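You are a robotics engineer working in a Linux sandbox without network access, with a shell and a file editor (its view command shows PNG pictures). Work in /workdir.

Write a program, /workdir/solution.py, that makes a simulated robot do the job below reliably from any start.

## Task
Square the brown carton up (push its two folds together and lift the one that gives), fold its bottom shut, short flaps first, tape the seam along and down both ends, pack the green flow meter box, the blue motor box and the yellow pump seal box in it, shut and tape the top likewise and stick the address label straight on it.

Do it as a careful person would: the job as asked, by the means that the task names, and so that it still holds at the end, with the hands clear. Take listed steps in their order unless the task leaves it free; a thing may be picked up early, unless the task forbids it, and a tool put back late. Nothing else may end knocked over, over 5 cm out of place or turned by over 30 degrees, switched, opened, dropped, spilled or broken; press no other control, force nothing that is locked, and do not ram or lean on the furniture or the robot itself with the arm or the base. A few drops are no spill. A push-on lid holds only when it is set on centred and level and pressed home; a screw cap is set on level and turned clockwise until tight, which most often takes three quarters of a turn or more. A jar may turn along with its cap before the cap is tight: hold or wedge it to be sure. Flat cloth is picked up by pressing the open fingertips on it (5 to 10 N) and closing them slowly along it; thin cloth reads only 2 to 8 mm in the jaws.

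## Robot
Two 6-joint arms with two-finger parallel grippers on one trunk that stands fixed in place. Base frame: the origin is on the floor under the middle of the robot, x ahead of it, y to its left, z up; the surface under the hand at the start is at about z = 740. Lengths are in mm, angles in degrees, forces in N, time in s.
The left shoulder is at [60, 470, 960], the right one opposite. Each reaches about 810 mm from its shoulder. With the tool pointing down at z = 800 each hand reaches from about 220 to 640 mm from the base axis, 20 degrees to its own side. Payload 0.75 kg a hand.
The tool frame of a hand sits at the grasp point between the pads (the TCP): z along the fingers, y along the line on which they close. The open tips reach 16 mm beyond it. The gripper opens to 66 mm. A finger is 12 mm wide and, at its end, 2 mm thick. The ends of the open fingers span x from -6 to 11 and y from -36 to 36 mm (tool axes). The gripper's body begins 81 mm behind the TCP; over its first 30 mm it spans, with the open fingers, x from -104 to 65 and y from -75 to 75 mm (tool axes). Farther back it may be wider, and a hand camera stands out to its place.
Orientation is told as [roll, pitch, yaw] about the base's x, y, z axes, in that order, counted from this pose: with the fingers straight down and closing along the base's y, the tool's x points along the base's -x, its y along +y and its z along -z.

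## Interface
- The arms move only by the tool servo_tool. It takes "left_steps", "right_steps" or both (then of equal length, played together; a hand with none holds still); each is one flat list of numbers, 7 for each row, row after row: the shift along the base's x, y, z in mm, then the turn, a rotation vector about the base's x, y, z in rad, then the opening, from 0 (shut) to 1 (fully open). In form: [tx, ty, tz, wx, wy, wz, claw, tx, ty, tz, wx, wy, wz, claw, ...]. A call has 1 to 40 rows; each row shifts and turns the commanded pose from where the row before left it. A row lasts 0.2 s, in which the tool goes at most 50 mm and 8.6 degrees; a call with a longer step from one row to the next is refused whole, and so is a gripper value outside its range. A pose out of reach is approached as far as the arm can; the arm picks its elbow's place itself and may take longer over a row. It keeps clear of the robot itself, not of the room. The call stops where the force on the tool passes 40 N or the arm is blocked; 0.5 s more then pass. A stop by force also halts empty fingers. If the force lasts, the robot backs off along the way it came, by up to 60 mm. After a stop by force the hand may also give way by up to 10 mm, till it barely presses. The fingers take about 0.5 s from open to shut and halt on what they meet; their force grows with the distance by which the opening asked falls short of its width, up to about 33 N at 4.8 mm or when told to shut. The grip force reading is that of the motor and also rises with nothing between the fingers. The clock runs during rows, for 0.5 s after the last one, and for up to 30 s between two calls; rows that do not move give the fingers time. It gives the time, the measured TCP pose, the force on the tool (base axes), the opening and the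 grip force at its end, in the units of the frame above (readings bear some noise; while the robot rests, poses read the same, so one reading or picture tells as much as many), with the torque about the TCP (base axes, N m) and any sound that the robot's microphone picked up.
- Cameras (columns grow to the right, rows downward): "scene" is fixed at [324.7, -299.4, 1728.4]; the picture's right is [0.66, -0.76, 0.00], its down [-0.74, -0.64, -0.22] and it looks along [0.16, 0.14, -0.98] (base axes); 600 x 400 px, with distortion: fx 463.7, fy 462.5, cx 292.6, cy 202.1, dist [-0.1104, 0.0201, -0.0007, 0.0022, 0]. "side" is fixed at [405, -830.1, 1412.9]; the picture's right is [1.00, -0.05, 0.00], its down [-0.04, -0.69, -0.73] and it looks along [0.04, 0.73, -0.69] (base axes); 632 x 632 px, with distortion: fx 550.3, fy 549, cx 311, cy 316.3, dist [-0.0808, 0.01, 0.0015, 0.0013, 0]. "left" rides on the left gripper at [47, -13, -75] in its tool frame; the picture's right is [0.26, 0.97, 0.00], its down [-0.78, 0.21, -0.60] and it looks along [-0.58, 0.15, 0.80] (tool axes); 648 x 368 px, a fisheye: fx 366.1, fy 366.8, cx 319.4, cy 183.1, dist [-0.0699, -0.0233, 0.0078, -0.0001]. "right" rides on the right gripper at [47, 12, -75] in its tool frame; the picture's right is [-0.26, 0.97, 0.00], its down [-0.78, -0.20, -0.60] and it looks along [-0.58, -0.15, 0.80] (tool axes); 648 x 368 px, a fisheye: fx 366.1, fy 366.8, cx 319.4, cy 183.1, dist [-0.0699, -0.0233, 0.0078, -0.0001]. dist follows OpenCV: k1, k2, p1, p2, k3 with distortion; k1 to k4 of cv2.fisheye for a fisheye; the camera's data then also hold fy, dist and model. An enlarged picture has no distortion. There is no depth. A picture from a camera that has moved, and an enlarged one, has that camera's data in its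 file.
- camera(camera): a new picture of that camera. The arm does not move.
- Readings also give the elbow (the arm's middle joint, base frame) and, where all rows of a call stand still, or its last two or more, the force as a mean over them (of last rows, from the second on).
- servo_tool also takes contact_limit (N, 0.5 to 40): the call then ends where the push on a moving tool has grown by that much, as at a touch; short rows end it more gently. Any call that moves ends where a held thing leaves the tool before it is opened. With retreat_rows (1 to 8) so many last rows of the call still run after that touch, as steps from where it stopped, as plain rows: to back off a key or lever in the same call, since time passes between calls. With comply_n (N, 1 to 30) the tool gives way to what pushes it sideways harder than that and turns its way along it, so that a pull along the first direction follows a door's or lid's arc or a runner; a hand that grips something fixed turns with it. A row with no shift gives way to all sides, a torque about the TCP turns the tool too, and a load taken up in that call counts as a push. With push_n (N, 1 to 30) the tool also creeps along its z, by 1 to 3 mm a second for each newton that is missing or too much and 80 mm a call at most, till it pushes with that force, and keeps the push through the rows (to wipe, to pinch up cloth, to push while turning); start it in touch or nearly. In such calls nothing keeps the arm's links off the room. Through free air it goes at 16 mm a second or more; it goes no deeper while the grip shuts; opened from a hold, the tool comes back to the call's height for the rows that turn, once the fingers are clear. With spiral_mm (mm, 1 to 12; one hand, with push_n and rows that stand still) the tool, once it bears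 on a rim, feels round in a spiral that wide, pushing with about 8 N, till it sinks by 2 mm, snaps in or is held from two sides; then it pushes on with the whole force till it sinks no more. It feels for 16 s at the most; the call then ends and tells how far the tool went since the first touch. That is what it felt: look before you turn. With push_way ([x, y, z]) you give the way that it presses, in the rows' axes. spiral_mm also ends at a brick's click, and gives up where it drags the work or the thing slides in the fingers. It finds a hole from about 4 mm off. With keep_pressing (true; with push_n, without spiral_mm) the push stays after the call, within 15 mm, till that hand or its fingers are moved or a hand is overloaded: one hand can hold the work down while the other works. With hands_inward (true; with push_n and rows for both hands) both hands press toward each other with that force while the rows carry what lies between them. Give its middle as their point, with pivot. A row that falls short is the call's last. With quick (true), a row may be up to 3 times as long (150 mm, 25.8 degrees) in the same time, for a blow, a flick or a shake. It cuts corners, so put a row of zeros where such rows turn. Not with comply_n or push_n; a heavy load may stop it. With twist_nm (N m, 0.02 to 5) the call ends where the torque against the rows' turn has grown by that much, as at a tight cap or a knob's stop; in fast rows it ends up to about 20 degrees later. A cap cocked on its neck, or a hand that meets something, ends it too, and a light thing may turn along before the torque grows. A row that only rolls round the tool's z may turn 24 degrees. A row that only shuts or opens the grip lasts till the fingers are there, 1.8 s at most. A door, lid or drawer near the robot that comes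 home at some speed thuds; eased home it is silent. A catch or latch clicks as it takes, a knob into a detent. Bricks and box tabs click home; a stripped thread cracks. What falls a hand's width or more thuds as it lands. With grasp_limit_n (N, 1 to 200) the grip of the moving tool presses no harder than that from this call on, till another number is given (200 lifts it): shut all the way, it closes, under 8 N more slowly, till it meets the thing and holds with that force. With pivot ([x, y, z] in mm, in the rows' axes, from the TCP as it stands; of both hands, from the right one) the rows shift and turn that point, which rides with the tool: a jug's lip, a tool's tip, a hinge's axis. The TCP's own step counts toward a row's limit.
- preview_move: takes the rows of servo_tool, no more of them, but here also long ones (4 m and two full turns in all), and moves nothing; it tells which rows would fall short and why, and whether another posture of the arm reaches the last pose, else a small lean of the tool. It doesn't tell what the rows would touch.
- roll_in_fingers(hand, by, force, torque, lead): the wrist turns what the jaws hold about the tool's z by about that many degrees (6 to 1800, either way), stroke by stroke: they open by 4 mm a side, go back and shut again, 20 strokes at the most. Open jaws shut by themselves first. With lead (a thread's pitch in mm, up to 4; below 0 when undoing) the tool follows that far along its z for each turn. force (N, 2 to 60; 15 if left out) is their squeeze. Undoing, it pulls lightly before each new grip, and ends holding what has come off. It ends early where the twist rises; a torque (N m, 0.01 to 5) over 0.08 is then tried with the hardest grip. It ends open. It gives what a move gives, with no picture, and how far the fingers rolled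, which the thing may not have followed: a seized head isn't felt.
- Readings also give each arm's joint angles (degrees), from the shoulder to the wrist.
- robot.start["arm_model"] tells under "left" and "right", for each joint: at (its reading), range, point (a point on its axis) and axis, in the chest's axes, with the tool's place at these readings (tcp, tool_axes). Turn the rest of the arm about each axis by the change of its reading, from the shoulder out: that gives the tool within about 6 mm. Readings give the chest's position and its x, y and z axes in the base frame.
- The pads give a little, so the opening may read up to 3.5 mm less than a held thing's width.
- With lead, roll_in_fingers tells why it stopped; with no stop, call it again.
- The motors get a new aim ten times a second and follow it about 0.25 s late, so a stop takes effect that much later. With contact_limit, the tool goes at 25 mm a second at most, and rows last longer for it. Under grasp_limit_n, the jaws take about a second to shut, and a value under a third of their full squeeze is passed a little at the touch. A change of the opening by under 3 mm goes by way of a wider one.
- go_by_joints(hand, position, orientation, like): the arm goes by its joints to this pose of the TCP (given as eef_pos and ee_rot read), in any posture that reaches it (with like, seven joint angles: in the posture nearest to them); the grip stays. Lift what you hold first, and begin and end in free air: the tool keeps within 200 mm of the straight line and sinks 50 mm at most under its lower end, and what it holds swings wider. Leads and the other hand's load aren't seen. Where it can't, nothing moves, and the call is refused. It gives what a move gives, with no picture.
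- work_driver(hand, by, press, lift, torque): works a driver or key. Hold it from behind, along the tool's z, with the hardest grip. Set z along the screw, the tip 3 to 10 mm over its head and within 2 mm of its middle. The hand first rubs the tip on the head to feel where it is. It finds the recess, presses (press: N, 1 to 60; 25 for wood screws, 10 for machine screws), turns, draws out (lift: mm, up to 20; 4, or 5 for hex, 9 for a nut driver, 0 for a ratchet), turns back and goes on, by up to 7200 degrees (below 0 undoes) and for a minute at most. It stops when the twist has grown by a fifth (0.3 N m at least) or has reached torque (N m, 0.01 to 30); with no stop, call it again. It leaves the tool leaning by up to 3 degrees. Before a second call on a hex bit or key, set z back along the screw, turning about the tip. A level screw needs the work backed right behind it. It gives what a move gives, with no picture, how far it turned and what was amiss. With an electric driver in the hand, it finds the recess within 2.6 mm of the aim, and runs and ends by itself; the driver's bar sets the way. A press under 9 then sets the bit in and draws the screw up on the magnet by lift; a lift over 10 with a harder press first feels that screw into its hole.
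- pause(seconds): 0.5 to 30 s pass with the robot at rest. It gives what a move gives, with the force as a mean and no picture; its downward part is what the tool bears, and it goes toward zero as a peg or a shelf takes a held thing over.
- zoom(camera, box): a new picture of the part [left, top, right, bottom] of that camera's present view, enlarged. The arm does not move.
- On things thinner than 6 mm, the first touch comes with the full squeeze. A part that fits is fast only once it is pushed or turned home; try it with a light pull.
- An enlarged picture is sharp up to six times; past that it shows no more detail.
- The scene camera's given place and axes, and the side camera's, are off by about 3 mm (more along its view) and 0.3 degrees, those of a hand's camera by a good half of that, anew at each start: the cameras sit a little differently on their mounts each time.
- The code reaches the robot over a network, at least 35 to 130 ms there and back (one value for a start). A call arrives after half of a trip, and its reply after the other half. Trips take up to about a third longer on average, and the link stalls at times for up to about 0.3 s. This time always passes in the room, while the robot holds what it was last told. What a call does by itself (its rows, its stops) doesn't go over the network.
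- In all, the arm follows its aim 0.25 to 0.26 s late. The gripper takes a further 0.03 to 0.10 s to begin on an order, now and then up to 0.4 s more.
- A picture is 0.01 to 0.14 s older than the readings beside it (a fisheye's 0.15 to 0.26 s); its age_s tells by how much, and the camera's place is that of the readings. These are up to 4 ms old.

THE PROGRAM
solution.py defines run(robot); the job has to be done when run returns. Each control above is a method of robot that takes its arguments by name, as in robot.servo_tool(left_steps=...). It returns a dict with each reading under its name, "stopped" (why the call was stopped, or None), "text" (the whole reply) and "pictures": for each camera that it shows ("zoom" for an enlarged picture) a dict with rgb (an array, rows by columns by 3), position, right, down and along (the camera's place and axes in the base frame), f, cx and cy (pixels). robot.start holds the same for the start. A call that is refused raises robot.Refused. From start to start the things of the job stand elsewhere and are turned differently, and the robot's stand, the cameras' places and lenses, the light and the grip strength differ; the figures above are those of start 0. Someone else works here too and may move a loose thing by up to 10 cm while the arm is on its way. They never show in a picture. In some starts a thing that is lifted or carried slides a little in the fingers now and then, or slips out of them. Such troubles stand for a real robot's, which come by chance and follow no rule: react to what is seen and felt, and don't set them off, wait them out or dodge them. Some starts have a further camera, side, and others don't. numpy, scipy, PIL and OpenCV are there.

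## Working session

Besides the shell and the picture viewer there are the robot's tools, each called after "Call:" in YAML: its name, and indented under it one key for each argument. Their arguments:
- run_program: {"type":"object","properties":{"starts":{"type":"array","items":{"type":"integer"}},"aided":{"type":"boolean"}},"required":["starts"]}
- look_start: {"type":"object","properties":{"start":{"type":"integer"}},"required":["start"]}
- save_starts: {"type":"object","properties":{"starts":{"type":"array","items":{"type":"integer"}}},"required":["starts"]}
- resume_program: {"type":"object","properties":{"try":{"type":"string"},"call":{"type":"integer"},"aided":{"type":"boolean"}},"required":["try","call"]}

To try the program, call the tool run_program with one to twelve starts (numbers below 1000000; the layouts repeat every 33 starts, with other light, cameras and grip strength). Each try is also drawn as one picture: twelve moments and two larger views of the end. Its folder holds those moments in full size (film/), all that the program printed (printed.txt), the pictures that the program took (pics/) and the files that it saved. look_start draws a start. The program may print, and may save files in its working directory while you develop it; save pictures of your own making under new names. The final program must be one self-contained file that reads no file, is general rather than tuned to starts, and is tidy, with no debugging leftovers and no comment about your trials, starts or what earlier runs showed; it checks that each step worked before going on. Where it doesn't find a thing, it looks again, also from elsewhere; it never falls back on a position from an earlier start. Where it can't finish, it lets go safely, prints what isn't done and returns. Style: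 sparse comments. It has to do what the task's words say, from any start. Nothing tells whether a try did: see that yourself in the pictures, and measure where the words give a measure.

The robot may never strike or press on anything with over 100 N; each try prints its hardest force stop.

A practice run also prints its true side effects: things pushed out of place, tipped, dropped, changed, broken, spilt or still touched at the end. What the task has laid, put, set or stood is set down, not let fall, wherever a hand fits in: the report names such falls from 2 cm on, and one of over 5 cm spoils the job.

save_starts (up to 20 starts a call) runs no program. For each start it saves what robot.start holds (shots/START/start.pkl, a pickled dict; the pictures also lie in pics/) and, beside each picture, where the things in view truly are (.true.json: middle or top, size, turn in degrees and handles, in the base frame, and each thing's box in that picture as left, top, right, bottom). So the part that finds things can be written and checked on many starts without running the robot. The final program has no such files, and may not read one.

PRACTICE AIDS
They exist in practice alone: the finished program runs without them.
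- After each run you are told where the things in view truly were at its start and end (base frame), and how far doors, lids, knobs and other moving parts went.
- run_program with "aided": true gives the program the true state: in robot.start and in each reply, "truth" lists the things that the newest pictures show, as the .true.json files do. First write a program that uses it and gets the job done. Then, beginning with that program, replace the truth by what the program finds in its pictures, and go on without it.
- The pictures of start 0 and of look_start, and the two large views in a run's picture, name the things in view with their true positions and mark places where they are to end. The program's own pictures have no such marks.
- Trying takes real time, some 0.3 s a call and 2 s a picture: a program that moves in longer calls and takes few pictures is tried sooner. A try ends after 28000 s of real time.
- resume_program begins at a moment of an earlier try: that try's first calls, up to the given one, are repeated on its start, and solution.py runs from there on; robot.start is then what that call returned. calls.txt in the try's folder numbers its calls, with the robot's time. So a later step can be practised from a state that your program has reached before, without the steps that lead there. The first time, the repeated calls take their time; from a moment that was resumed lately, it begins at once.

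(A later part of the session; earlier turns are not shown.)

```bash
cd /workdir && ./mk && cp main.py solution.py && wc -l main.py && for d in runs/093_*; do echo "== $d"; grep -E '^DROP|TROUBLE|^  gun (find|lead)|STOP' $d/log.txt | cut -c1-170; done
```

```text
2310 main.py
== runs/093_start0
  gun find_gun 482 -624 37 0 | 476 -626 769 37 0
  gun find_gun 548 -593 126 0 | 542 -596 769 125 0
  gun lead_gun 479 -619 37 0 | 475 -621 769 37 0
  gun find_gun 481 -620 38 0 | 475 -621 769 37 0
DROP 0.52 at 511 -534 920 -> 542 -596 769 y125 t0 h 610 -663 769 => ok 22s 475 -621 769 y37 t0 h 411 -691 769
  gun find_gun 481 -620 38 0 | 475 -621 769 37 0
  gun find_gun 551 -507 159 0 | 546 -511 769 159 0
  gun lead_gun 478 -615 37 0 | 479 -618 769 36 0
  gun find_gun 485 -617 37 0 | 479 -618 769 36 0
DROP 0.70 at 504 -484 917 -> 546 -511 769 y159 t0 h 640 -529 769 => ok 23s 479 -618 769 y36 t0 h 413 -687 769
  gun find_gun 484 -617 37 0 | 479 -618 769 36 0
  gun find_gun 546 -574 143 0 | 541 -576 769 143 0
  gun lead_gun 482 -612 36 0 | 482 -614 769 35 0
  gun find_gun 487 -613 37 0 | 482 -614 769 35 0
DROP 0.52 at 512 -531 919 -> 541 -576 769 y143 t0 h 626 -619 769 => ok 21s 482 -614 769 y35 t0 h 416 -683 769
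  gun find_gun 487 -613 37 0 | 482 -614 769 35 0
  gun find_gun 516 -638 49 0 | 510 -640 769 48 0
  gun lead_gun 485 -608 35 0 | 481 -612 769 35 0
  gun find_gun 487 -610 36 0 | 481 -612 769 35 0
DROP 0.06 at 479 -633 885 -> 510 -640 769 y48 t0 h 461 -721 769 => ok 18s 481 -612 769 y35 t0 h 415 -680 769
  gun find_gun 487 -610 36 0 | 481 -612 769 35 0
  gun find_gun 573 -577 114 0 | 567 -580 769 113 0
  gun lead_gun 484 -605 35 0 | 485 -607 769 35 0
  gun find_gun 491 -605 36 0 | 485 -607 769 35 0
DROP 0.58 at 514 -520 922 -> 567 -580 769 y113 t0 h 620 -660 769 => ok 19s 485 -607 769 y35 t0 h 419 -675 769
  gun find_gun 491 -605 36 0 | 485 -607 769 35 0
  gun find_gun 540 -492 147 0 | 536 -495 769 146 0
  gun lead_gun 488 -600 35 0 | 484 -603 769 35 0
  gun find_gun 489 -601 37 0 | 484 -603 769 35 0
DROP 0.60 at 514 -507 921 -> 536 -495 769 y146 t0 h 623 -533 769 => ok 21s 484 -603 769 y35 t0 h 417 -671 769
== runs/093_start11
  gun find_gun 471 -556 -7 0 | 465 -555 769 -8 0
  gun find_gun 553 -537 141 0 | 548 -536 769 141 0
  gun lead_gun 467 -557 -9 0 | 461 -555 769 -8 0
  gun find_gun 466 -557 -8 0 | 461 -555 769 -8 0
DROP 0.63 at 504 -491 920 -> 548 -536 769 y141 t0 h 631 -581 769 => ok 22s 461 -555 769 y-8 t0 h 366 -559 769
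  gun find_gun 466 -557 -8 0 | 461 -555 769 -8 0
  gun find_gun 517 -453 176 0 | 512 -452 769 177 0
TROUBLE Trouble('the right hand cannot reach [ 591. -412.  773.]') return_gun:2071 slide_gun:1859 lead_gun:1853 go:385
TROUBLE Trouble('cannot find the tape gun') return_gun:2067 find_gun:1831 search:906
DROP 0.79 at 501 -455 920 -> 512 -452 769 y177 t0 h 606 -439 769 => cannot find the tape gun 72s 360 -589 933 y-26 t73 h 329 -593 1023
== runs/093_start20
  gun find_gun 528 -487 4 0 | 528 -487 769 3 0
  gun find_gun 736 -261 88 0 | None
TROUBLE Trouble('the right hand does not reach the tape gun') return_gun:2071 slide_gun:1859 lead_gun:1848
  gun find_gun 736 -261 88 0 | None
TROUBLE Trouble('the right hand does not reach the tape gun') return_gun:2071 slide_gun:1859 lead_gun:1848
DROP 0.70 at 563 -244 1229 -> None => the right hand does not reach the tape gun 0s None
== runs/093_start3
  gun find_gun 448 -571 11 0 | 449 -566 769 10 0
  gun find_gun 441 -564 27 0 | 442 -559 769 27 0
  gun lead_gun 446 -567 9 0 | 446 -565 769 10 0
  gun find_gun 446 -570 10 0 | 446 -565 769 10 0
DROP 0.14 at 445 -580 895 -> 442 -559 769 y27 t0 h 367 -617 769 => ok 15s 446 -565 769 y10 t0 h 357 -598 769
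  gun find_gun 446 -570 10 0 | 446 -565 769 10 0
  gun find_gun 534 -516 133 0 | 535 -511 769 134 0
  gun lead_gun 443 -565 9 0 | 450 -568 769 9 0
  gun find_gun 450 -573 9 0 | 450 -568 769 9 0
DROP 0.60 at 497 -500 919 -> 535 -511 769 y134 t0 h 612 -567 769 => ok 20s 450 -568 769 y9 t0 h 361 -599 769
  gun find_gun 450 -573 9 0 | 450 -568 769 9 0
  gun find_gun 519 -374 -156 0 | 520 -370 769 -157 0
TROUBLE Trouble('the right hand cannot reach [ 390. -593.  773.]') return_gun:2071 slide_gun:1859 lead_gun:1853 go:385
TROUBLE Trouble('cannot find the tape gun') return_gun:2067 find_gun:1831 search:906
DROP 0.95 at 478 -423 918 -> 520 -370 769 y-157 t0 h 599 -317 769 => cannot find the tape gun 60s 286 -593 985 y156 t67 h 326 -592 1071
== runs/093_start5
  gun find_gun 399 -615 11 0 | 399 -616 769 10 0
  gun find_gun 479 -430 -154 0 | 479 -431 769 -154 0
  gun lead_gun 396 -615 9 0 | 395 -618 769 9 0
  gun find_gun 395 -616 10 0 | 395 -618 769 9 0
DROP 0.86 at 479 -445 918 -> 479 -431 769 y-154 t0 h 556 -374 769 => ok 22s 395 -618 769 y9 t0 h 305 -649 769
  gun find_gun 395 -616 10 0 | 395 -618 769 9 0
  gun find_gun 491 -598 107 0 | 491 -600 769 106 0
  gun lead_gun 392 -617 9 0 | 393 -617 769 10 0
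  gun find_gun 393 -616 10 0 | 393 -617 769 10 0
DROP 0.45 at 458 -562 918 -> 491 -600 769 y106 t0 h 534 -684 769 => ok 21s 393 -617 769 y10 t0 h 304 -650 769
  gun find_gun 393 -616 10 0 | 393 -617 769 10 0
  gun find_gun 539 -511 169 0 | 539 -512 769 169 0
  gun lead_gun 390 -616 9 0 | 392 -614 769 10 0
  gun find_gun 392 -613 10 0 | 392 -614 769 10 0
DROP 0.72 at 480 -479 918 -> 539 -512 769 y169 t0 h 634 -513 769 => ok 23s 392 -614 769 y10 t0 h 303 -647 769
  gun find_gun 392 -613 10 0 | 392 -614 769 10 0
  gun find_gun 523 -531 125 0 | 524 -533 769 125 0
  gun lead_gun 389 -613 9 0 | 388 -614 769 10 0
  gun find_gun 388 -612 10 0 | 388 -614 769 10 0
DROP 0.65 at 476 -505 917 -> 524 -533 769 y125 t0 h 592 -600 769 => ok 22s 388 -614 769 y10 t0 h 299 -647 769
  gun find_gun 388 -612 10 0 | 388 -614 769 10 0
  gun find_gun 440 -617 97 0 | 441 -619 769 96 0
  gun lead_gun 385 -613 9 0 | 385 -614 769 9 0
  gun find_gun 385 -613 10 0 | 385 -614 769 9 0
DROP 0.41 at 444 -568 916 -> 441 -619 769 y96 t0 h 468 -710 769 => ok 21s 385 -614 769 y9 t0 h 296 -646 769
  gun find_gun 385 -613 10 0 | 385 -614 769 9 0
  gun find_gun 385 -613 10 0 | 385 -614 769 9 0
  gun find_gun 385 -613 10 0 | 385 -614 769 9 0
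  gun find_gun 385 -613 10 0 | 385 -614 769 9 0
  gun find_gun 385 -613 10 0 | 385 -614 769 9 0
== runs/093_start9
  gun find_gun 497 -632 -12 0 | 490 -634 769 -13 0
  gun find_gun 530 -669 5 0 | 524 -671 769 5 0
  gun lead_gun 496 -630 -13 0 | 487 -634 769 -13 0
  gun find_gun 493 -632 -12 0 | 487 -634 769 -13 0
DROP 0.07 at 463 -640 887 -> 524 -671 769 y5 t0 h 432 -696 769 => ok 15s 487 -634 769 y-13 t0 h 392 -630 769
  gun find_gun 494 -632 -12 0 | 487 -634 769 -13 0
  gun find_gun 552 -529 148 0 | 546 -531 769 148 0
  gun lead_gun 491 -630 -13 0 | 487 -634 769 -12 0
  gun find_gun 494 -632 -12 0 | 487 -634 769 -12 0
DROP 0.77 at 507 -483 919 -> 546 -531 769 y148 t0 h 634 -566 769 => ok 22s 487 -634 769 y-12 t0 h 392 -631 769
  gun find_gun 494 -632 -12 0 | 487 -634 769 -12 0
  gun find_gun 511 -640 54 0 | 505 -642 769 54 0
  gun lead_gun 493 -630 -12 0 | 487 -630 769 -12 0
  gun find_gun 493 -628 -11 0 | 487 -630 769 -12 0
DROP 0.46 at 506 -573 920 -> 505 -642 769 y54 t0 h 463 -728 769 => ok 17s 487 -630 769 y-12 t0 h 392 -628 769
  gun find_gun 493 -628 -11 0 | 487 -630 769 -12 0
  gun find_gun 503 -642 53 0 | 497 -644 769 53 0
  gun lead_gun 492 -627 -12 0 | 483 -626 769 -11 0
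  gun find_gun 490 -624 -10 0 | 483 -626 769 -11 0
DROP 0.33 at 493 -603 913 -> 497 -644 769 y53 t0 h 454 -729 769 => ok 17s 483 -626 769 y-11 t0 h 388 -625 769
  gun find_gun 490 -624 -10 0 | 483 -626 769 -11 0
  gun find_gun 574 -577 114 0 | 567 -580 769 114 0
  gun lead_gun 489 -623 -11 0 | 483 -625 769 -11 0
  gun find_gun 490 -623 -10 0 | 483 -625 769 -11 0
DROP 0.63 at 512 -518 919 -> 567 -580 769 y114 t0 h 621 -658 769 => ok 20s 483 -625 769 y-11 t0 h 388 -624 769
  gun find_gun 490 -623 -10 0 | 483 -625 769 -11 0
  gun find_gun 490 -645 71 0 | 483 -647 769 71 0
  gun lead_gun 489 -621 -11 0 | 480 -623 769 -11 0
  gun find_gun 487 -621 -10 0 | 480 -623 769 -11 0
DROP 0.51 at 506 -560 919 -> 483 -647 769 y71 t0 h 468 -741 769 => ok 17s 480 -623 769 y-11 t0 h 385 -623 769
```

```bash
cd /workdir && cat src/i_tape.py && cat drop.py
```

```text
# ---------------------------------------------------------------- the tape

DOWN = 54.0                                             # how far the tape runs down the ends
GUN_GRASP = Pose((-40, -17, -5), down(0, 47, 180))      # the handle's tail bears against the hand
GUN_HOLD = Pose(GUN_GRASP.p, turn(Y, -4) @ GUN_GRASP.R)
GUN_PARTS = {"roll": Block(Pose(ROLL), (106, 106, 58)), "handle": Block(Pose(HANDLE), (128, 28, 30)),
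             "nose": Block(Pose((118, -34, 0)), (72, 60, 58))}


class Taper(Folder):
    def lay_gun(self, pose, lie=FLAT_GUN):
        self.gun, self.lie = pose, lie
        self.things.update({name: Block(pose @ lie.pose @ part.pose, part.size) for name, part in GUN_PARTS.items()})

    def hold_gun(self, grasp):
        self.held[self.right] = "gun", Block(grasp.inverse(), NONE)
        points = np.vstack([part.points() for part in GUN_PARTS.values()])
        self.right.take_up(grasp.local(points), 3.5, grasp.local(ROLLER))

    def gun_grasp(self, gun):
        """At the handle, twisted a little where the hand lacks room; the jaws then turn the gun."""
        blocks = self.obstacles(*GUN_PARTS)[2:] + [PLATFORM]
        for twist in (0, 4, -4, 8, -8, 12, -12, 16, -16):
            pose = gun @ Pose(GUN_GRASP.p, turn(Z, twist) @ GUN_GRASP.R)
            way = [self.right.ik(pose + Z * up) for up in (0, 45, 90)]
            reached = all(q is not None and self.right.slack(q) > 4 and q[3] * way[0][3] > 0 for q in way)
            if reached and clearance(pose.world(self.right.cloud(JAW)), blocks) > 2:
                return pose
        return None

    def handy_place(self, home):
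        """Where near its home the gun can be taken."""
        shifts = sorted(itertools.product(range(-45, 46, 15), range(-45, 46, 15), [0]), key=norm)
        for shift, yaw in itertools.product(shifts, (np.clip(home.yaw, -10, 15), 5)):
            place = level(*home.p + shift, yaw)
            if all(self.gun_grasp(place + off) for off in (NONE, X * 8, -X * 8, Y * 8, -Y * 8)):
                return place
        raise Trouble("the right hand does not reach the tape gun")

    def find_gun(self):
        try:
            self.lay_gun(self.search(lambda views: find_gun(self.masked(views)), self.gun.p, "the tape gun"))
        except Trouble:
            self.lay_gun(*self.search(lambda views: find_fallen_gun(self.masked(views)), self.gun.p, "the tape gun"))

    def handle_way(self, poses):
        """The hand's poses on the lying gun's handle, as far along these poses of the gun as it has room."""
        blocks = self.obstacles(*GUN_PARTS) + [TABLE_TOP]

        def free(pose):
            return min(self.fits(self.right, pose @ Pose(-Z * back), blocks) for back in (0, 60)) > 3

        grasps = [Pose(self.lie.pose(x, HANDLE[1], 0) + Z * 2, turn(X, aslant) @ down(0, tilt, roll))
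                  for aslant in (0, 14, -14, 28, -28) for x, tilts in ((-60, (5, 25, -15, -30)), (-100, (5, 25, -15, -30, -45)))
                  for tilt in tilts for roll in (0, 180)]
        return max((list(itertools.takewhile(free, (pose @ grasp for pose in poses))) for grasp in grasps), key=len)

    def lead_gun(self, poses):
        arm, way = self.right, self.handle_way(poses)
        if len(way) < 2:
            raise Trouble("the right hand does not reach the tape gun")
        self.send(arm, Aim(way[0] @ Pose(-Z * 60), JAW))
        self.fly(arm, Aim(way[0] @ Pose(-Z * 40)), within=3)
        self.go(arm, Aim(way[0]), speed=70)
        if self.grip(arm, 0) > 15:
            self.go(arm, [Aim(pose + Z * 2) for pose in way], speed=80)
        self.grip(arm, JAW)
        self.fly(arm, [Aim(arm.goal @ Pose(-Z * 60)), Aim(arm.lean(arm.goal @ Pose(-Z * 60) + Z * 30))])
        self.lay_gun(poses[len(way) - 1], self.lie)

    def slide_gun(self, place):
        self.lead_gun([self.gun.toward(place, t) for t in np.linspace(0, 1, 7)])

    def tip_gun(self):
        """Tips the fallen gun over one edge, or slides it to where the hand has room for that."""
        edge = Pose((0, self.lie.edge, -29))

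        def tipping(place):
            return [place @ edge @ Pose(NONE, turn(X, a)) @ edge.inverse() for a in np.linspace(0, self.lie.tip, 7)]

        places = [self.gun] + [level(455, y, TABLE + 29, 0) for y in (-470, -540, -400)]
        place = max(places, key=lambda p: len(self.handle_way(tipping(p))))
        if place is self.gun:
            self.lead_gun(tipping(place))
        else:
            self.slide_gun(place)

    def take_gun(self):
        arm = self.right
        for _ in range(5):
            self.rest(arm)
            self.find_gun()
            was, pose = self.gun, self.gun_grasp(self.gun)
            if pose is None:
                self.gun_home = self.gun_home or was
                self.slide_gun(self.handy_place(self.gun_home))
                continue
            self.send(arm, Aim(pose + Z * 90, JAW))
            views = self.masked(self.look(arm))
            self.gun = find_gun(views[-1:], was) or find_gun(views, was) or was + Z * 100
            pose = self.gun_grasp(self.gun)
            if pose is None or norm(self.gun.p - was.p) > 25:
                continue
            self.gun_home = self.gun_home or self.gun
            self.send(arm, Aim(pose + Z * 50), *GUN_PARTS)
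            self.fly(arm, Aim(pose + Z * 40), within=2.5)
            self.go(arm, Aim(pose), speed=70)
            if 17 < self.grip(arm, 0) < 27:
                self.hold_gun(GUN_HOLD)
                self.gun_taken = pose
                for name in GUN_PARTS:
                    del self.things[name]
                self.fly(arm, [Aim(pose + Z * 8), Aim(pose + Z * 16), Aim(pose + Z * 90)], speed=80)
                return
            self.grip(arm, JAW)
            self.fly(arm, Aim(pose + Z * 90))
        raise Trouble("the right hand does not get hold of the tape gun")

    def swing_gun(self):
        """Turns the lifted gun toward the seam's heading with its nose low over the table, where there is room."""
        arm, grasp = self.right, self.held[self.right][1].pose.inverse()
        start = arm.goal @ grasp.inverse()
        swing = (SEAM - 90 - start.yaw) % 360 - 360 * (arm.joints[3] + arm.joints[5] < 0)
        x, y, _ = start.p
        way = [arm.ik(level(x + (470 - x) * t, y + (-450 - y) * t, TABLE + 124 + 0.8 * dip, start.yaw + swing * t)
                      @ Pose(NONE, turn(Y, dip)) @ grasp)
               for t, dip in ((0.1, 14), (0.22, 28), (0.4, 38), (0.6, 38), (0.8, 38), (1, 38))]
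        blocks = self.obstacles() + [TABLE_TOP]
        need = min(12, clearance(arm.goal.world(arm.cloud()), blocks) - 6)
        if all(q is not None for q in way) and self.room(arm, [arm.joints] + way, blocks) > need:
            self.sweep({arm: way}, speed=170)

    def see_gun(self):
        """Finds from the left hand's picture how the gun sits in the right. False if it does not show there."""
        grasp = self.held[self.right][1].pose.inverse()

        def pose(x):
            return self.right.pose @ grasp.inverse() @ Pose(grasp.p) @ nudge(x) @ Pose(-grasp.p)

        found = fit([self.view("left")], lambda x: gun_model(pose(x)), np.zeros(6), (7, 1, 3, 1.2, 6, 0.6),
                    (40, 28, 18, 12, 7, 4, 4))
        if found.share > 0.35 and found.length > 120:
            self.hold_gun(pose(found.x).inverse() @ self.right.pose)
            return True
        return False

    def feel_gun(self):
        """With the roller on the carton, the hand's height tells how the gun sits in it."""
        gun = self.right.pose @ self.held[self.right][1].pose
        high = gun(*ROLLER)[2] - self.carton(0, 0, TOP + WHEEL)[2]
        self.hold_gun((gun - Z * np.clip(high, -12, 12)).inverse() @ self.right.pose)

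    def regrip_gun(self):
        """Stands the gun on its roller beyond the far end, and runs the fingers down its handle."""
        arm, place = self.right, (END + WHEEL + 35, TABLE + WHEEL - TOP - self.carton.p[2], 12)
        self.hold_gun(GUN_HOLD)
        self.go(arm, self.roller(*place, 0, 2), speed=25, contact_limit=14)
        self.grip(arm, 28)
        self.go(arm, self.roller(*place, 0, 3), speed=50)
        if not 17 < self.grip(arm, 0) < 27:
            raise Slipped("the tape gun slipped out of the fingers")
        self.fly(arm, self.roller(place[0], 20, 11))

    def put_gun(self):
        arm, pose = self.right, self.gun_taken
        self.send(arm, Aim(pose + Z * 60), speed=170)
        self.fly(arm, Aim(pose + Z * 25), within=3)
        self.go(arm, Aim(pose + Z * 14), speed=40)
        self.go(arm, Aim(pose, None, -Z * 2), speed=20, contact_limit=14)
        self.release(arm, JAW)
        self.lay_gun(self.gun)
        self.fly(arm, Aim(pose + Z * 90), speed=100)

    def roller(self, u, w, lean, push=0, press=0, aside=0):
        """The roller's axis over the seam, w above the top, the handle leaning toward the near end."""
        box = self.carton
        R = box.R @ turn(Y, -lean) @ np.column_stack([-Z, X, -Y])
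        gun = Pose(box(u, aside, TOP + w) - R @ ROLLER, R)
        return Aim(gun @ self.held[self.right][1].pose.inverse(), None, box.u * push - Z * press)

    def roll(self, way, push, press=0, aside=0):
        """Presses the roller on at the first (u, w, lean) and rolls on."""
        self.go(self.right, [self.roller(*place, push, press, aside) for place in way], speed=25)

    def unrolled(self):
        """How often the tape has been heard to unroll since this was last asked, counted anew after each snap."""
        heard, self.heard = self.heard, ""
        return [piece.count("rip") for piece in heard.split("snap")]

    def start_strip(self):
        """Rolls the tape up the far end, while the left hand holds the long flaps down."""
        left, right, roller, far, box = self.left, self.right, self.roller, END + WHEEL, self.carton
        self.send(right, roller(far + 35, 30, 13), speed=170)
        self.approach(left=over_seam(box, 75, JAW, aside=15))
        self.see_gun()
        self.glide(over_seam(box, 55, JAW), roller(far + 30, 20, 11), within=3)
        self.go(left, [over_seam(box, 40), over_seam(box, 15, JAW, 6), over_seam(box, 0, 50, 11)], speed=60)
        for tries in range(4):
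            self.see_gun()
            self.fly(right, [roller(far + 28, -DOWN, 10), roller(far + 16, -DOWN, 10)], within=2.5)
            self.unrolled()
            self.roll([(far, -DOWN, 10), (far, -3, 10)], -min(4.7 + 0.6 * (tries + len(self.strips)), 6), aside=-2)
            if self.unrolled()[-1]:
                return
            self.fly(right, [Aim(right.goal + box.u * 20), roller(far + 30, 20, 11)], within=3)
            if not self.see_gun():
                self.regrip_gun()
        raise Trouble("the tape does not stick")

    def lay_strip(self):
        """One strip from the far end over the seam to the near end. False if it did not stick all along."""
        left, right, roller, far, box = self.left, self.right, self.roller, END + WHEEL, self.carton
        self.start_strip()
        self.go(right, [roller(far, 10, 11, -3), roller(far - 4, 22, 12, -1), roller(END - 8, 22, 13, -0.5)], speed=30)
        self.roll([(END - 12, WHEEL, 14)], -1, 6.5, aside=2)
        self.feel_gun()
        self.roll([(END - 12, WHEEL, 14), (45, WHEEL, 15)], -1, 7, aside=2)
        self.fly(left, [over_seam(box, 25), over_seam(box, 40, aside=110), beside_seam(box, 30, aside=40),
                        beside_seam(box, 15)])
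        self.go(left, beside_seam(box, force=12), speed=60)
        self.roll([(35, WHEEL, 17), (-92, WHEEL, 40)], -1.5, 7, aside=3)
        self.go(right, [roller(-END - 4, WHEEL, 42, -2, 3), roller(-far - 8, 6, 46, -2, 1), roller(-far - 14, -8, 51, -1, 1),
                        roller(-far - 8, -19, 54, 0, 1)], speed=35)
        stuck = min(self.unrolled()) >= 7
        self.roll([(-far, -21, 55), (-far, 2 - DOWN, 55)], 4.6, 1, aside=4)
        stuck &= self.unrolled()[0] > 0 and right.pose.p[2] - right.goal.p[2] < 15
        for out in range(25, 170, 20):
            self.go(right, roller(-far - out, min(-46 + out * 0.6, 20), 45), speed=50)
            if self.heard.rfind("snap") > self.heard.rfind("rip"):
                break
        self.glide([beside_seam(box, 25), beside_seam(box, 60, aside=100)], [roller(-far - 70, 40, 40), roller(-far - 30, 90, 30)])
        self.stand(box, (90, 90, 90, 90))
        return stuck

    def taped(self, box, glare=True):
        """Whether both sides of the seam are redder than the card, or glare, from end to end."""
        strip, card = (box.world(grid(np.arange(-100, 101, 4), (-v, v), TOP)) for v in (7, 55))
        shown = np.zeros(strip.shape[:2])
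        for view in self.look():
            if np.isfinite(view.of(view.light, card)).any():
                red, light = (view.of(image, strip) - np.nanmedian(view.of(image, card))
                              for image in (view.redness, np.log(view.light)))
                shown = np.fmax(shown, red / 0.2 + np.maximum(light, 0) / 0.3 * glare)
        return (shown < 0.45).sum(0).max() <= 4

    def turn_over(self):
        for _ in range(4):
            self.rest()
            self.see_carton()
            x, y, yaw = *self.carton.p[:2], self.carton.yaw
            bottom_up = level(x, y, TABLE + LONG_HINGE + FLAP, yaw)
            if not self.taped(bottom_up, glare=not self.upright):
                self.stand(level(x, y, TABLE + TOP, yaw), (0, 0, 0, 0))
                return
            self.stand(bottom_up, (90, 90, 90, 90))
            self.settle()
            self.roll_over()
        raise Trouble("the carton does not turn over")

    def tape(self):
        for _ in range(5):
            if self.gun_home:
                self.return_gun()
            self.settle()
            if self.strips and (any(self.strips) or len(self.strips) > 2) and self.taped(self.carton):
                self.strips = []
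                return
            if len(self.strips) < 4:
                self.take_gun()
                self.swing_gun()
                self.strips.append(self.lay_strip())
        raise Trouble("the tape does not hold the flaps")

    def return_gun(self):
        for _ in range(8):
            if self.right in self.held:
                self.rest(self.left)
                self.put_gun()
            self.rest()
            self.find_gun()
            if self.lie.tip:
                self.tip_gun()
            elif norm(self.gun.p - self.gun_home.p) > 22 or abs(wrap(self.gun.yaw - self.gun_home.yaw)) > 12:
                self.slide_gun(self.gun_home)
            else:
                self.gun_home = None
                return
        raise Trouble("the tape gun does not get back to its place")
import sys; sys.path.insert(0,'/workdir')
from dev import *
class D(DevMixin,Job):
    drop=None
    def play(s,tracks,**o):
        a=s.right
        if s.drop is not None and a in tracks and len(tracks[a])>8:
            t=tracks[a]; k=int(s.drop*(len(t)-4)); s.drop=None
            t=t[:k]+[(q,45,f) for q,_,f in t[k:k+3]]+[(t[k+2][0],45,NONE)]*2+[(t[k+2][0],0,NONE)]*3
            super().play({a:t}); a.anchor(); raise Slipped('test')
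        return super().play(tracks,**o)
    def gtruth(s):
        s.look(); g=s.robot.fresh.get('red tape gun')
        return g and f"{I(g['centre'])} y{g['yaw']:.0f} t{g['tilt']:.0f} h {I(g['handles'][0]) if g.get('handles') else ''}"
    def lay_gun(s,pose,lie=FLAT_GUN):
        super().lay_gun(pose,lie); g=s.robot.fresh.get('red tape gun')
        log('  gun',sys._getframe(1).f_code.co_name,I([*pose.p[:2],pose.yaw]),lie.tip,'|',g and I([*g['centre'],g['yaw'],g['tilt']]))
def run(robot):
    s,name=D.begin(robot)
    if not name:
        for f in (s.survey,s.square_up,s.stand_up):
            if s.attempt(f): print('no start'); return
        s.settle(); s.mark('stand')
    rng=np.random.default_rng(int(abs(robot.start['left_eef_pos'][0])*10)+int(open('/workdir/seed.txt').read()))
    for i in range(6):
        s.t0=s.robot.t; s.take_gun(); when=rng.uniform(0.05,1); s.drop=when
        try: s.swing_gun(); s.send(s.right,s.roller(END+WHEEL+35,30,13),speed=170)
        except Slipped: pass
        at=I(s.right.pose.p)
        try: s.recover()
        except Exception as e: log('TROUBLE',repr(e))
        s.mark('drop'); land=s.gtruth(); t0=s.robot.t
        def f():
            try: s.return_gun()
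            except Exception as e:
                log('TROUBLE',repr(e)[:200],*[f'{x.name}:{x.lineno}' for x in traceback.extract_tb(e.__traceback__)][1:5]); raise
        bad=None
        for _ in range(2):
            try: f(); bad=None; break
            except Exception as e:
                bad=e
                with contextlib.suppress(Exception): s.recover()
        line=f'DROP {when:.2f} at {at} -> {land} => {str(bad)[:50] if bad else "ok"} {s.robot.t-t0:.0f}s {s.gtruth()}'; log(line)
        if bad: return
        s.settle()
```

```bash
cd /workdir && cat src/b_arms.py src/k_job.py
```

```text
# ---------------------------------------------------------------- the arms

UPPER, ELBOW_SET, FORE, HAND, TIP, JAW = 305.9, 11.31, 300.0, 199.7, 16.0, 66.0
REACH = 599.0
LIMITS = vec([-172, -101, 6, -172, -102, -172], [172, 68, 174, 172, 123, 172])
STIFFNESS = vec(70, 250, 180, 28, 45, 6.5) * np.pi / 180     # N m per degree
FRICTION = vec(0.27, 0.66, 0.5, 0.22, 0.15, 0.36)            # degrees by which a joint trails
SAG = vec(0, 3.3, 1.3, 5.3, 3.5, 0)                          # degrees per metre of lever
REST = vec(-25, -18, 112, 0, 80, 0)
BODY = [frustum((-22, 28, -76, 76, -78), (-22, 28, -76, 76, -110), (3, 8, 2)),
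        frustum((28, 62, -28, 28, -74), (28, 62, -28, 28, -96), (2, 3, 2)),
        frustum((-107, -54, -27, 27, -93), (-117, -30, -27, 27, -116), (4, 3, 2)),
        frustum((-100, -30, -27, 27, -126), (-80, -30, -27, 27, -136), (3, 3, 2)),
        frustum((-35, 35, -35, 35, -110), (-35, 35, -35, 35, -225), (3, 3, 5))]

Aim = namedtuple("Aim", "pose width force", defaults=(None, NONE))


def tips(point, R, width=None, force=NONE):
    return Aim(Pose(point - TIP * R[:, 2], R), width, force)


def series(steps):
    return {hand: [step[hand] for step in steps] for hand in steps[0]}


def fingers(width):
    w = width / 2
    one = frustum((-6, 6, w, w + 2, TIP), (-28, 28, w, w + 30, -56), (3, 2, 7))
    return [one, one * (1, -1, 1)]


def reading(reply, hand):
    roll, pitch, yaw = reply[hand + "_ee_rot"]
    return Pose(reply[hand + "_eef_pos"], turn(Z, yaw) @ turn(Y, pitch) @ turn(X, roll) @ down(0))


class Arm:
    """One arm. Its true joint angles differ from the read ones by a bias and a flex, both found from pictures."""

    def __init__(self, hand, reply):
        self.hand, self.side = hand, 1 if hand == "right" else -1
        self.shoulder = vec(*reply["arm_model"][hand]["point"][1]) + reply["chest position"]
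        self.error, self.way = np.zeros(10), np.zeros(6)
        self.take_up()
        self.read(reply)
        self.lens = self.told.inverse() @ camera_pose(reply["pictures"][hand])
        self.opening = self.width
        self.anchor()

    def take_up(self, points=np.zeros((0, 3)), weight=0.0, nose=NONE):
        """Notes what the hand holds: points through it, its weight, and the point with which it presses."""
        self.carried, self.weight, self.nose = points, weight, nose

    def read(self, reply):
        self.told = reading(reply, self.hand)
        self.q = np.delete(vec(*reply[self.hand + "_joint angles"]), 2)
        self.width = reply[self.hand + "_width"]

    def chain(self, q):
        """The tool's pose, and a point and the axis of each joint."""
        waist = turn(Z, self.side * q[0])
        elbow = self.shoulder + waist @ (sin(q[1] + ELBOW_SET), 0, cos(q[1] + ELBOW_SET)) * UPPER
        fore = waist @ turn(Y, q[1] + q[2]) @ turn(Z, self.side * q[3])
        wrist = elbow + fore[:, 2] * FORE
        R = fore @ turn(Y, q[4]) @ turn(Z, self.side * q[5])
        return (Pose(wrist + R[:, 2] * HAND, R), vec(self.shoulder, self.shoulder, elbow, wrist, wrist, wrist),
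                vec(Z * self.side, waist[:, 1], waist[:, 1], fore[:, 2] * self.side, fore[:, 1], R[:, 2] * self.side))

    def fk(self, q):
        return self.chain(q)[0]

    def stretch(self, pose):
        return norm(pose(0, 0, -HAND) - self.shoulder)

    def ik(self, pose, bend=1):
        """Joint angles with the wrist bent the given way, or None."""
        w = pose(0, 0, -HAND) - self.shoulder
        d = norm(w)
        if not 150 < d < REACH + 3:
            return None
        lift = 90 - np.degrees(np.arcsin(w[2] / d))
        upper = lift - np.degrees(np.arccos((UPPER ** 2 + d * d - FORE ** 2) / (2 * UPPER * d))) - ELBOW_SET
        fore = lift + np.degrees(np.arccos((FORE ** 2 + d * d - UPPER ** 2) / (2 * FORE * d)))
        M = (turn(Z, heading(w)) @ turn(Y, fore)).T @ pose.R
        q = vec(self.side * heading(w), upper, fore - upper, self.side * heading(bend * M[:, 2]),
                bend * np.degrees(np.arccos(np.clip(M[2, 2], -1, 1))),
                self.side * heading(bend * M[2] * (-1, 1, 1)))
        return q if self.slack(q) > 0 else None

    def slack(self, q):
        """How far the joints are from their ends and the wrist from straight."""
        read = q - self.error[:6]
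        return min((read - LIMITS[0]).min(), (LIMITS[1] - read).min(), read[4] * np.sign(q[4]) - 5)

    def lean(self, pose, limit=REACH - 6):
        """The pose, tilted away from the shoulder as far as the reach needs."""
        axis = np.cross(pose.p - self.shoulder, Z)
        for angle in range(0, 70, 2):
            leaning = Pose(pose.p, turn(axis, angle) @ pose.R)
            if self.stretch(leaning) < limit:
                break
        return leaning

    def levers(self, q):
        pose, points, axis = self.chain(q)
        elbow, wrist, hand = points[2], points[3], pose(0, 0, 90 - HAND)
        masses = vec(hand, (elbow + wrist + hand) / 3, (wrist + hand) / 2, hand, hand, hand)
        return (np.cross(masses - points, -Z) * axis).sum(1) / 1000

    def bias(self, levers, error=None):
        error = self.error if error is None else error
        return error[:6] + np.r_[0, error[6:10], 0] * (levers - (0, 0.3, 0.2, 0, 0, 0))

    @property
    def actual(self):
        return self.q + self.bias(self.levers(self.q))

    @property
    def pose(self):
        return self.fk(self.actual) @ self.fk(self.q).inverse() @ self.told

    @property
    def tip(self):
        return self.pose(0, 0, TIP)

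    def cloud(self, width=None):
        return np.vstack(BODY + fingers(self.opening if width is None else width) + [self.carried])

    def give(self, q, force):
        """How far the joints' commands lie from q while the tool is there and exerts the force, friction aside."""
        (pose, points, axis), levers = self.chain(q), self.levers(q)
        moment = np.cross(pose(*self.nose) - points, force) + np.cross(pose(*self.nose / 3) - points, Z * self.weight)
        torque = (moment * axis).sum(1) / 1000
        return torque / STIFFNESS - SAG * levers - self.bias(levers)

    def anchor(self):
        """At rest in free air the readings tell where the command stands."""
        self.joints, self.force = self.actual, NONE
        self.drive = self.joints + self.give(self.joints, NONE)
        self.sent = self.fk(self.drive + FRICTION * self.way)

    def command(self, q, force):
        drive = q + self.give(q, force)
        self.way = np.clip(self.way + (drive - self.drive) / 0.08, -1, 1)
        self.joints, self.force, self.drive = q, force, drive
        return self.fk(drive + FRICTION * self.way)

    @property
    def goal(self):
        return self.fk(self.joints)


class Arms:
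    def __init__(self, robot):
        self.robot = robot
        self.left, self.right = (Arm(hand, robot.start) for hand in HANDS)
        self.both = (self.left, self.right)
        self.heard = ""

    def take(self, reply):
        for arm in self.both:
            arm.read(reply)
        self.heard += " ".join(re.findall(r"heard.*", reply["text"]))
        return reply

    def wait(self, seconds):
        self.take(self.robot.pause(seconds=seconds))

    def play(self, tracks, **options):
        """Runs lists of (joints, width, force), an entry to a row. False if the call was stopped."""
        poses = {arm: [arm.sent] + [arm.command(q, force) for q, _, force in track] for arm, track in tracks.items()}
        rows = {arm: [] for arm in tracks}
        for i in range(len(next(iter(tracks.values())))):
            steps = {arm: (P[i + 1].p - P[i].p, between(P[i].R, P[i + 1].R)) for arm, P in poses.items()}
            n = int(max(max(norm(shift) / 49.5, norm(angle) / 8.5) for shift, angle in steps.values())) + 1
            for arm, (shift, angle) in steps.items():
                rows[arm] += [np.r_[shift / n, np.radians(angle) / n, np.clip(tracks[arm][i][1] / JAW, 0, 1)]] * n
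        for first in range(0, len(next(iter(rows.values()))), 40):
            steps = {arm.hand + "_steps": np.ravel(r[first:first + 40]).tolist() for arm, r in rows.items()}
            stopped = self.take(self.robot.servo_tool(**steps, **options))["stopped"]
            if stopped:
                found = re.search(r"row (\d+)", stopped)
                for arm, r in rows.items():
                    self.halted(arm, r[:first + (int(found[1]) if found else 1)], "row's line" in stopped)
                if "left the tool" in stopped:
                    raise Slipped("a thing slipped out of the fingers")
                if "as was asked" not in stopped:
                    raise Trouble("the %s" % stopped.split(";")[0].replace("stopped", "arm stopped", 1))
                return False
        for arm in tracks:
            arm.sent, arm.opening = poses[arm][-1], tracks[arm][-1][1]
        return True

    @staticmethod
    def halted(arm, rows, on_line):
        sent = arm.sent
        for row in rows:
            sent = Pose(sent.p + row[:3], spin(np.degrees(row[3:6])) @ sent.R)
        line = rows[-1][:3]
        arm.anchor()
        arm.opening = rows[-1][6] * JAW
        arm.sent = sent + line * ((arm.told.p - sent.p) @ line) / (line @ line + 1e-9) if on_line else arm.told

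    def move(self, left=None, right=None, speed=120, rate=36, **options):
        """Takes each hand along straight lines through its aims. Lists for two hands are played together."""
        ways = {arm: way if isinstance(way, list) else [way] for arm, way in zip(self.both, (left, right)) if way}
        last = {arm: Aim(arm.goal, arm.opening, arm.force) for arm in ways}
        tracks = {arm: [] for arm in ways}
        for i in range(max(map(len, ways.values()))):
            aims = {arm: way[min(i, len(way) - 1)] for arm, way in ways.items()}
            n = int(max(max(norm(a.pose.p - last[arm].pose.p) / speed, norm(a.force - last[arm].force) / 25,
                            norm(between(last[arm].pose.R, a.pose.R)) / rate) for arm, a in aims.items()) * 5) + 1
            for arm, aim in aims.items():
                was = last[arm]
                last[arm] = aim = aim._replace(width=was.width if aim.width is None else aim.width)
                for t in np.arange(1, n + 1) / n:
                    q = arm.ik(arm.lean(was.pose.toward(aim.pose, t), REACH), np.sign(arm.joints[4]))
                    if q is None or np.abs(q - (tracks[arm][-1][0] if tracks[arm] else arm.joints)).max() > 60:
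                        raise Trouble("the %s hand cannot reach %s" % (arm.hand, aim.pose.p.round()))
                    tracks[arm].append((q, aim.width, was.force + (aim.force - was.force) * t))
        return self.play(tracks, **options)

    def go(self, arm, way, **options):
        return self.move(**{arm.hand: way}, **options)

    def glide(self, left=None, right=None, within=None, **options):
        """A move that ends in free air; with a tolerance, what is left of the error is taken out."""
        ways = {arm: way for arm, way in zip(self.both, (left, right)) if way}
        for _ in range(3):
            self.move(**{arm.hand: way for arm, way in ways.items()}, **options)
            goals = {arm: arm.goal for arm in ways}
            for arm in ways:
                arm.anchor()
            ways = {arm: Aim(g) for arm, g in goals.items() if within and norm(g.p - arm.pose.p) > within}
            if not ways:
                break

    def fly(self, arm, way, **options):
        self.glide(**{arm.hand: way}, **options)

    def sweep(self, routes, speed=210, rate=38):
        """Takes arms through lists of joint angles, in free air."""
        tracks = {arm: [] for arm in routes}
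        for arm, route in routes.items():
            for q0, q1 in zip([arm.joints] + route, route):
                P = [arm.fk(q) for q in np.linspace(q0, q1, 6)]
                n = int(25 * max(max(norm(b.p - a.p) / speed, norm(between(a.R, b.R)) / rate)
                                 for a, b in zip(P, P[1:]))) + 1
                tracks[arm] += [(q, arm.opening, NONE) for q in np.linspace(q0, q1, n + 1)[1:]]
        n = max(map(len, tracks.values())) + 1
        self.play({arm: track + track[-1:] * (n - len(track)) for arm, track in tracks.items()})
        for arm in routes:
            arm.anchor()

    def grip(self, arm, width):
        self.play({arm: [(arm.joints, width, arm.force)] * 2})
        return arm.width

# ---------------------------------------------------------------- the job

class Job(Labeller):
    def __init__(self, robot):
        super().__init__(robot)
        self.held, self.carton, self.shear, self.pushed, self.strips = {}, None, 0.0, set(), []
        self.gun_home = self.last_carried = self.doubted = None
        self.leeway = dict.fromkeys(BOXES, -2)      # the least gap at which a hand goes for a box

    def survey(self):
        self.things["unknown"] = Block(Pose((500, 0, TABLE + 40)), (600, 2000, 80))
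        self.rest()
        flat = self.search(lambda views: find_flat(self.steepest(views)), vec(430, -200, TABLE), "the carton")
        views = self.look()
        boxes = {colour: box for colour in BOXES for box in [find_box(self.steepest(views), colour)] if box}
        middle = (level(flat[0], flat[1], TABLE, flat[2]) @ MIDDLE).p
        tours = {arm: self.outlooks(arm, middle + Y * (70 - 30 * arm.side), 7) for arm in self.both}
        for stops in zip(*tours.values()):
            self.sweep({arm: self.route(arm, q) for arm, q in zip(tours, stops)})
            self.wait(0.5)
            views += [self.view(hand) for hand in HANDS]
        self.rest()
        now = self.search(lambda some: find_flat(self.steepest(some)), middle, "the carton")
        again = self.steepest(self.look())
        shifts = [norm(box.pose.p - (find_box(again, c, box) or box).pose.p) for c, box in boxes.items()]
        if max(shifts + [norm(now[:2] - flat[:2])]) > 10:
            raise Trouble("something has moved")
        found = self.calibrate(views, flat, boxes)
        if not found:
            raise Trouble("the cameras' pictures do not agree")
        self.base, self.angle = level(*found.x[:2], TABLE, found.x[2]), FLAT
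        self.see_lying(FLAT)
        self.lay_gun(self.search(find_gun, vec(440, -580, TABLE), "the tape gun"))
        self.lay_label(self.search(find_label, vec(540, 130, FEEDER_TOP), "the label"))
        views = self.look()
        for colour in BOXES:
            self.see_box(colour, views)
        del self.things["unknown"]

    def pack_all(self):
        self.settle()
        for _ in range(3):
            if max(self.flaps[::2]) > -18:
                self.splay()
                self.settle()
        self.pack()

    def recover(self):
        """Takes the hands back from wherever they stopped, and sets down what they hold."""
        for arm, (name, _) in list(self.held.items()):
            if name == "carton" and arm.width > 0.5:
                self.go(arm, Aim(arm.pose - Z * 25, None, -Z * 2), speed=40)
            if name == "carton" or name != "label" and arm.width < 8:
                self.lose(arm, 40)
                if name == "gun":
                    self.lay_gun(level(*arm.pose.p[:2], TABLE + 29, 0))
        for arm in self.both:
            if arm.pose.p[2] < self.skyline() + 40 and np.abs(arm.joints - REST).max() > 4:
                back = arm.lean(arm.pose @ Pose(-Z * 30) + Z * 15)
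                self.fly(arm, [Aim(back), Aim(arm.lean(back + Z * 80))], speed=80)
        for arm in self.both + self.both[:1]:
            with contextlib.suppress(Trouble):
                if arm not in self.held:
                    self.rest(arm)
        for arm, (name, _) in list(self.held.items()):
            if name == "gun":
                self.put_gun()
            elif name in BOXES:
                self.put(arm, self.origin, JAW)
        self.rest()

    def give_up(self):
        if self.held.get(self.left, [""])[0] == "label":
            self.send(self.left, label_pinch(self.label, self.held[self.left][1], 10, 40))
            self.go(self.left, label_pinch(self.label, self.held[self.left][1], 10, 8), speed=40)
            self.release(self.left, 26)
        self.recover()

    def attempt(self, step):
        """Runs the step, and again after a trouble. Gives the last trouble, or None."""
        for _ in range(5):
            try:
                return step()
            except Exception as error:
                trouble = error
            for _ in range(2):
                    self.recover()
                    break
        return trouble

    def steps(self):
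        return [("finding the things", self.survey), ("squaring the carton", self.square_up),
                ("standing it up", self.stand_up), ("shutting the bottom", self.shut), ("taping the bottom", self.tape),
                ("turning the carton over", self.turn_over), ("packing", self.pack_all), ("shutting the top", self.shut),
                ("taping the top", self.tape), ("sticking the label on", self.stick_label)]


def run(robot):
    job = Job(robot)
    steps = job.steps()
    for i, (_, step) in enumerate(steps):
        trouble = job.attempt(step)
        if trouble:
                job.give_up()
            print("Stopped: %s. Not done: %s." % (trouble, ", ".join(name for name, _ in steps[i:])))
            return
```

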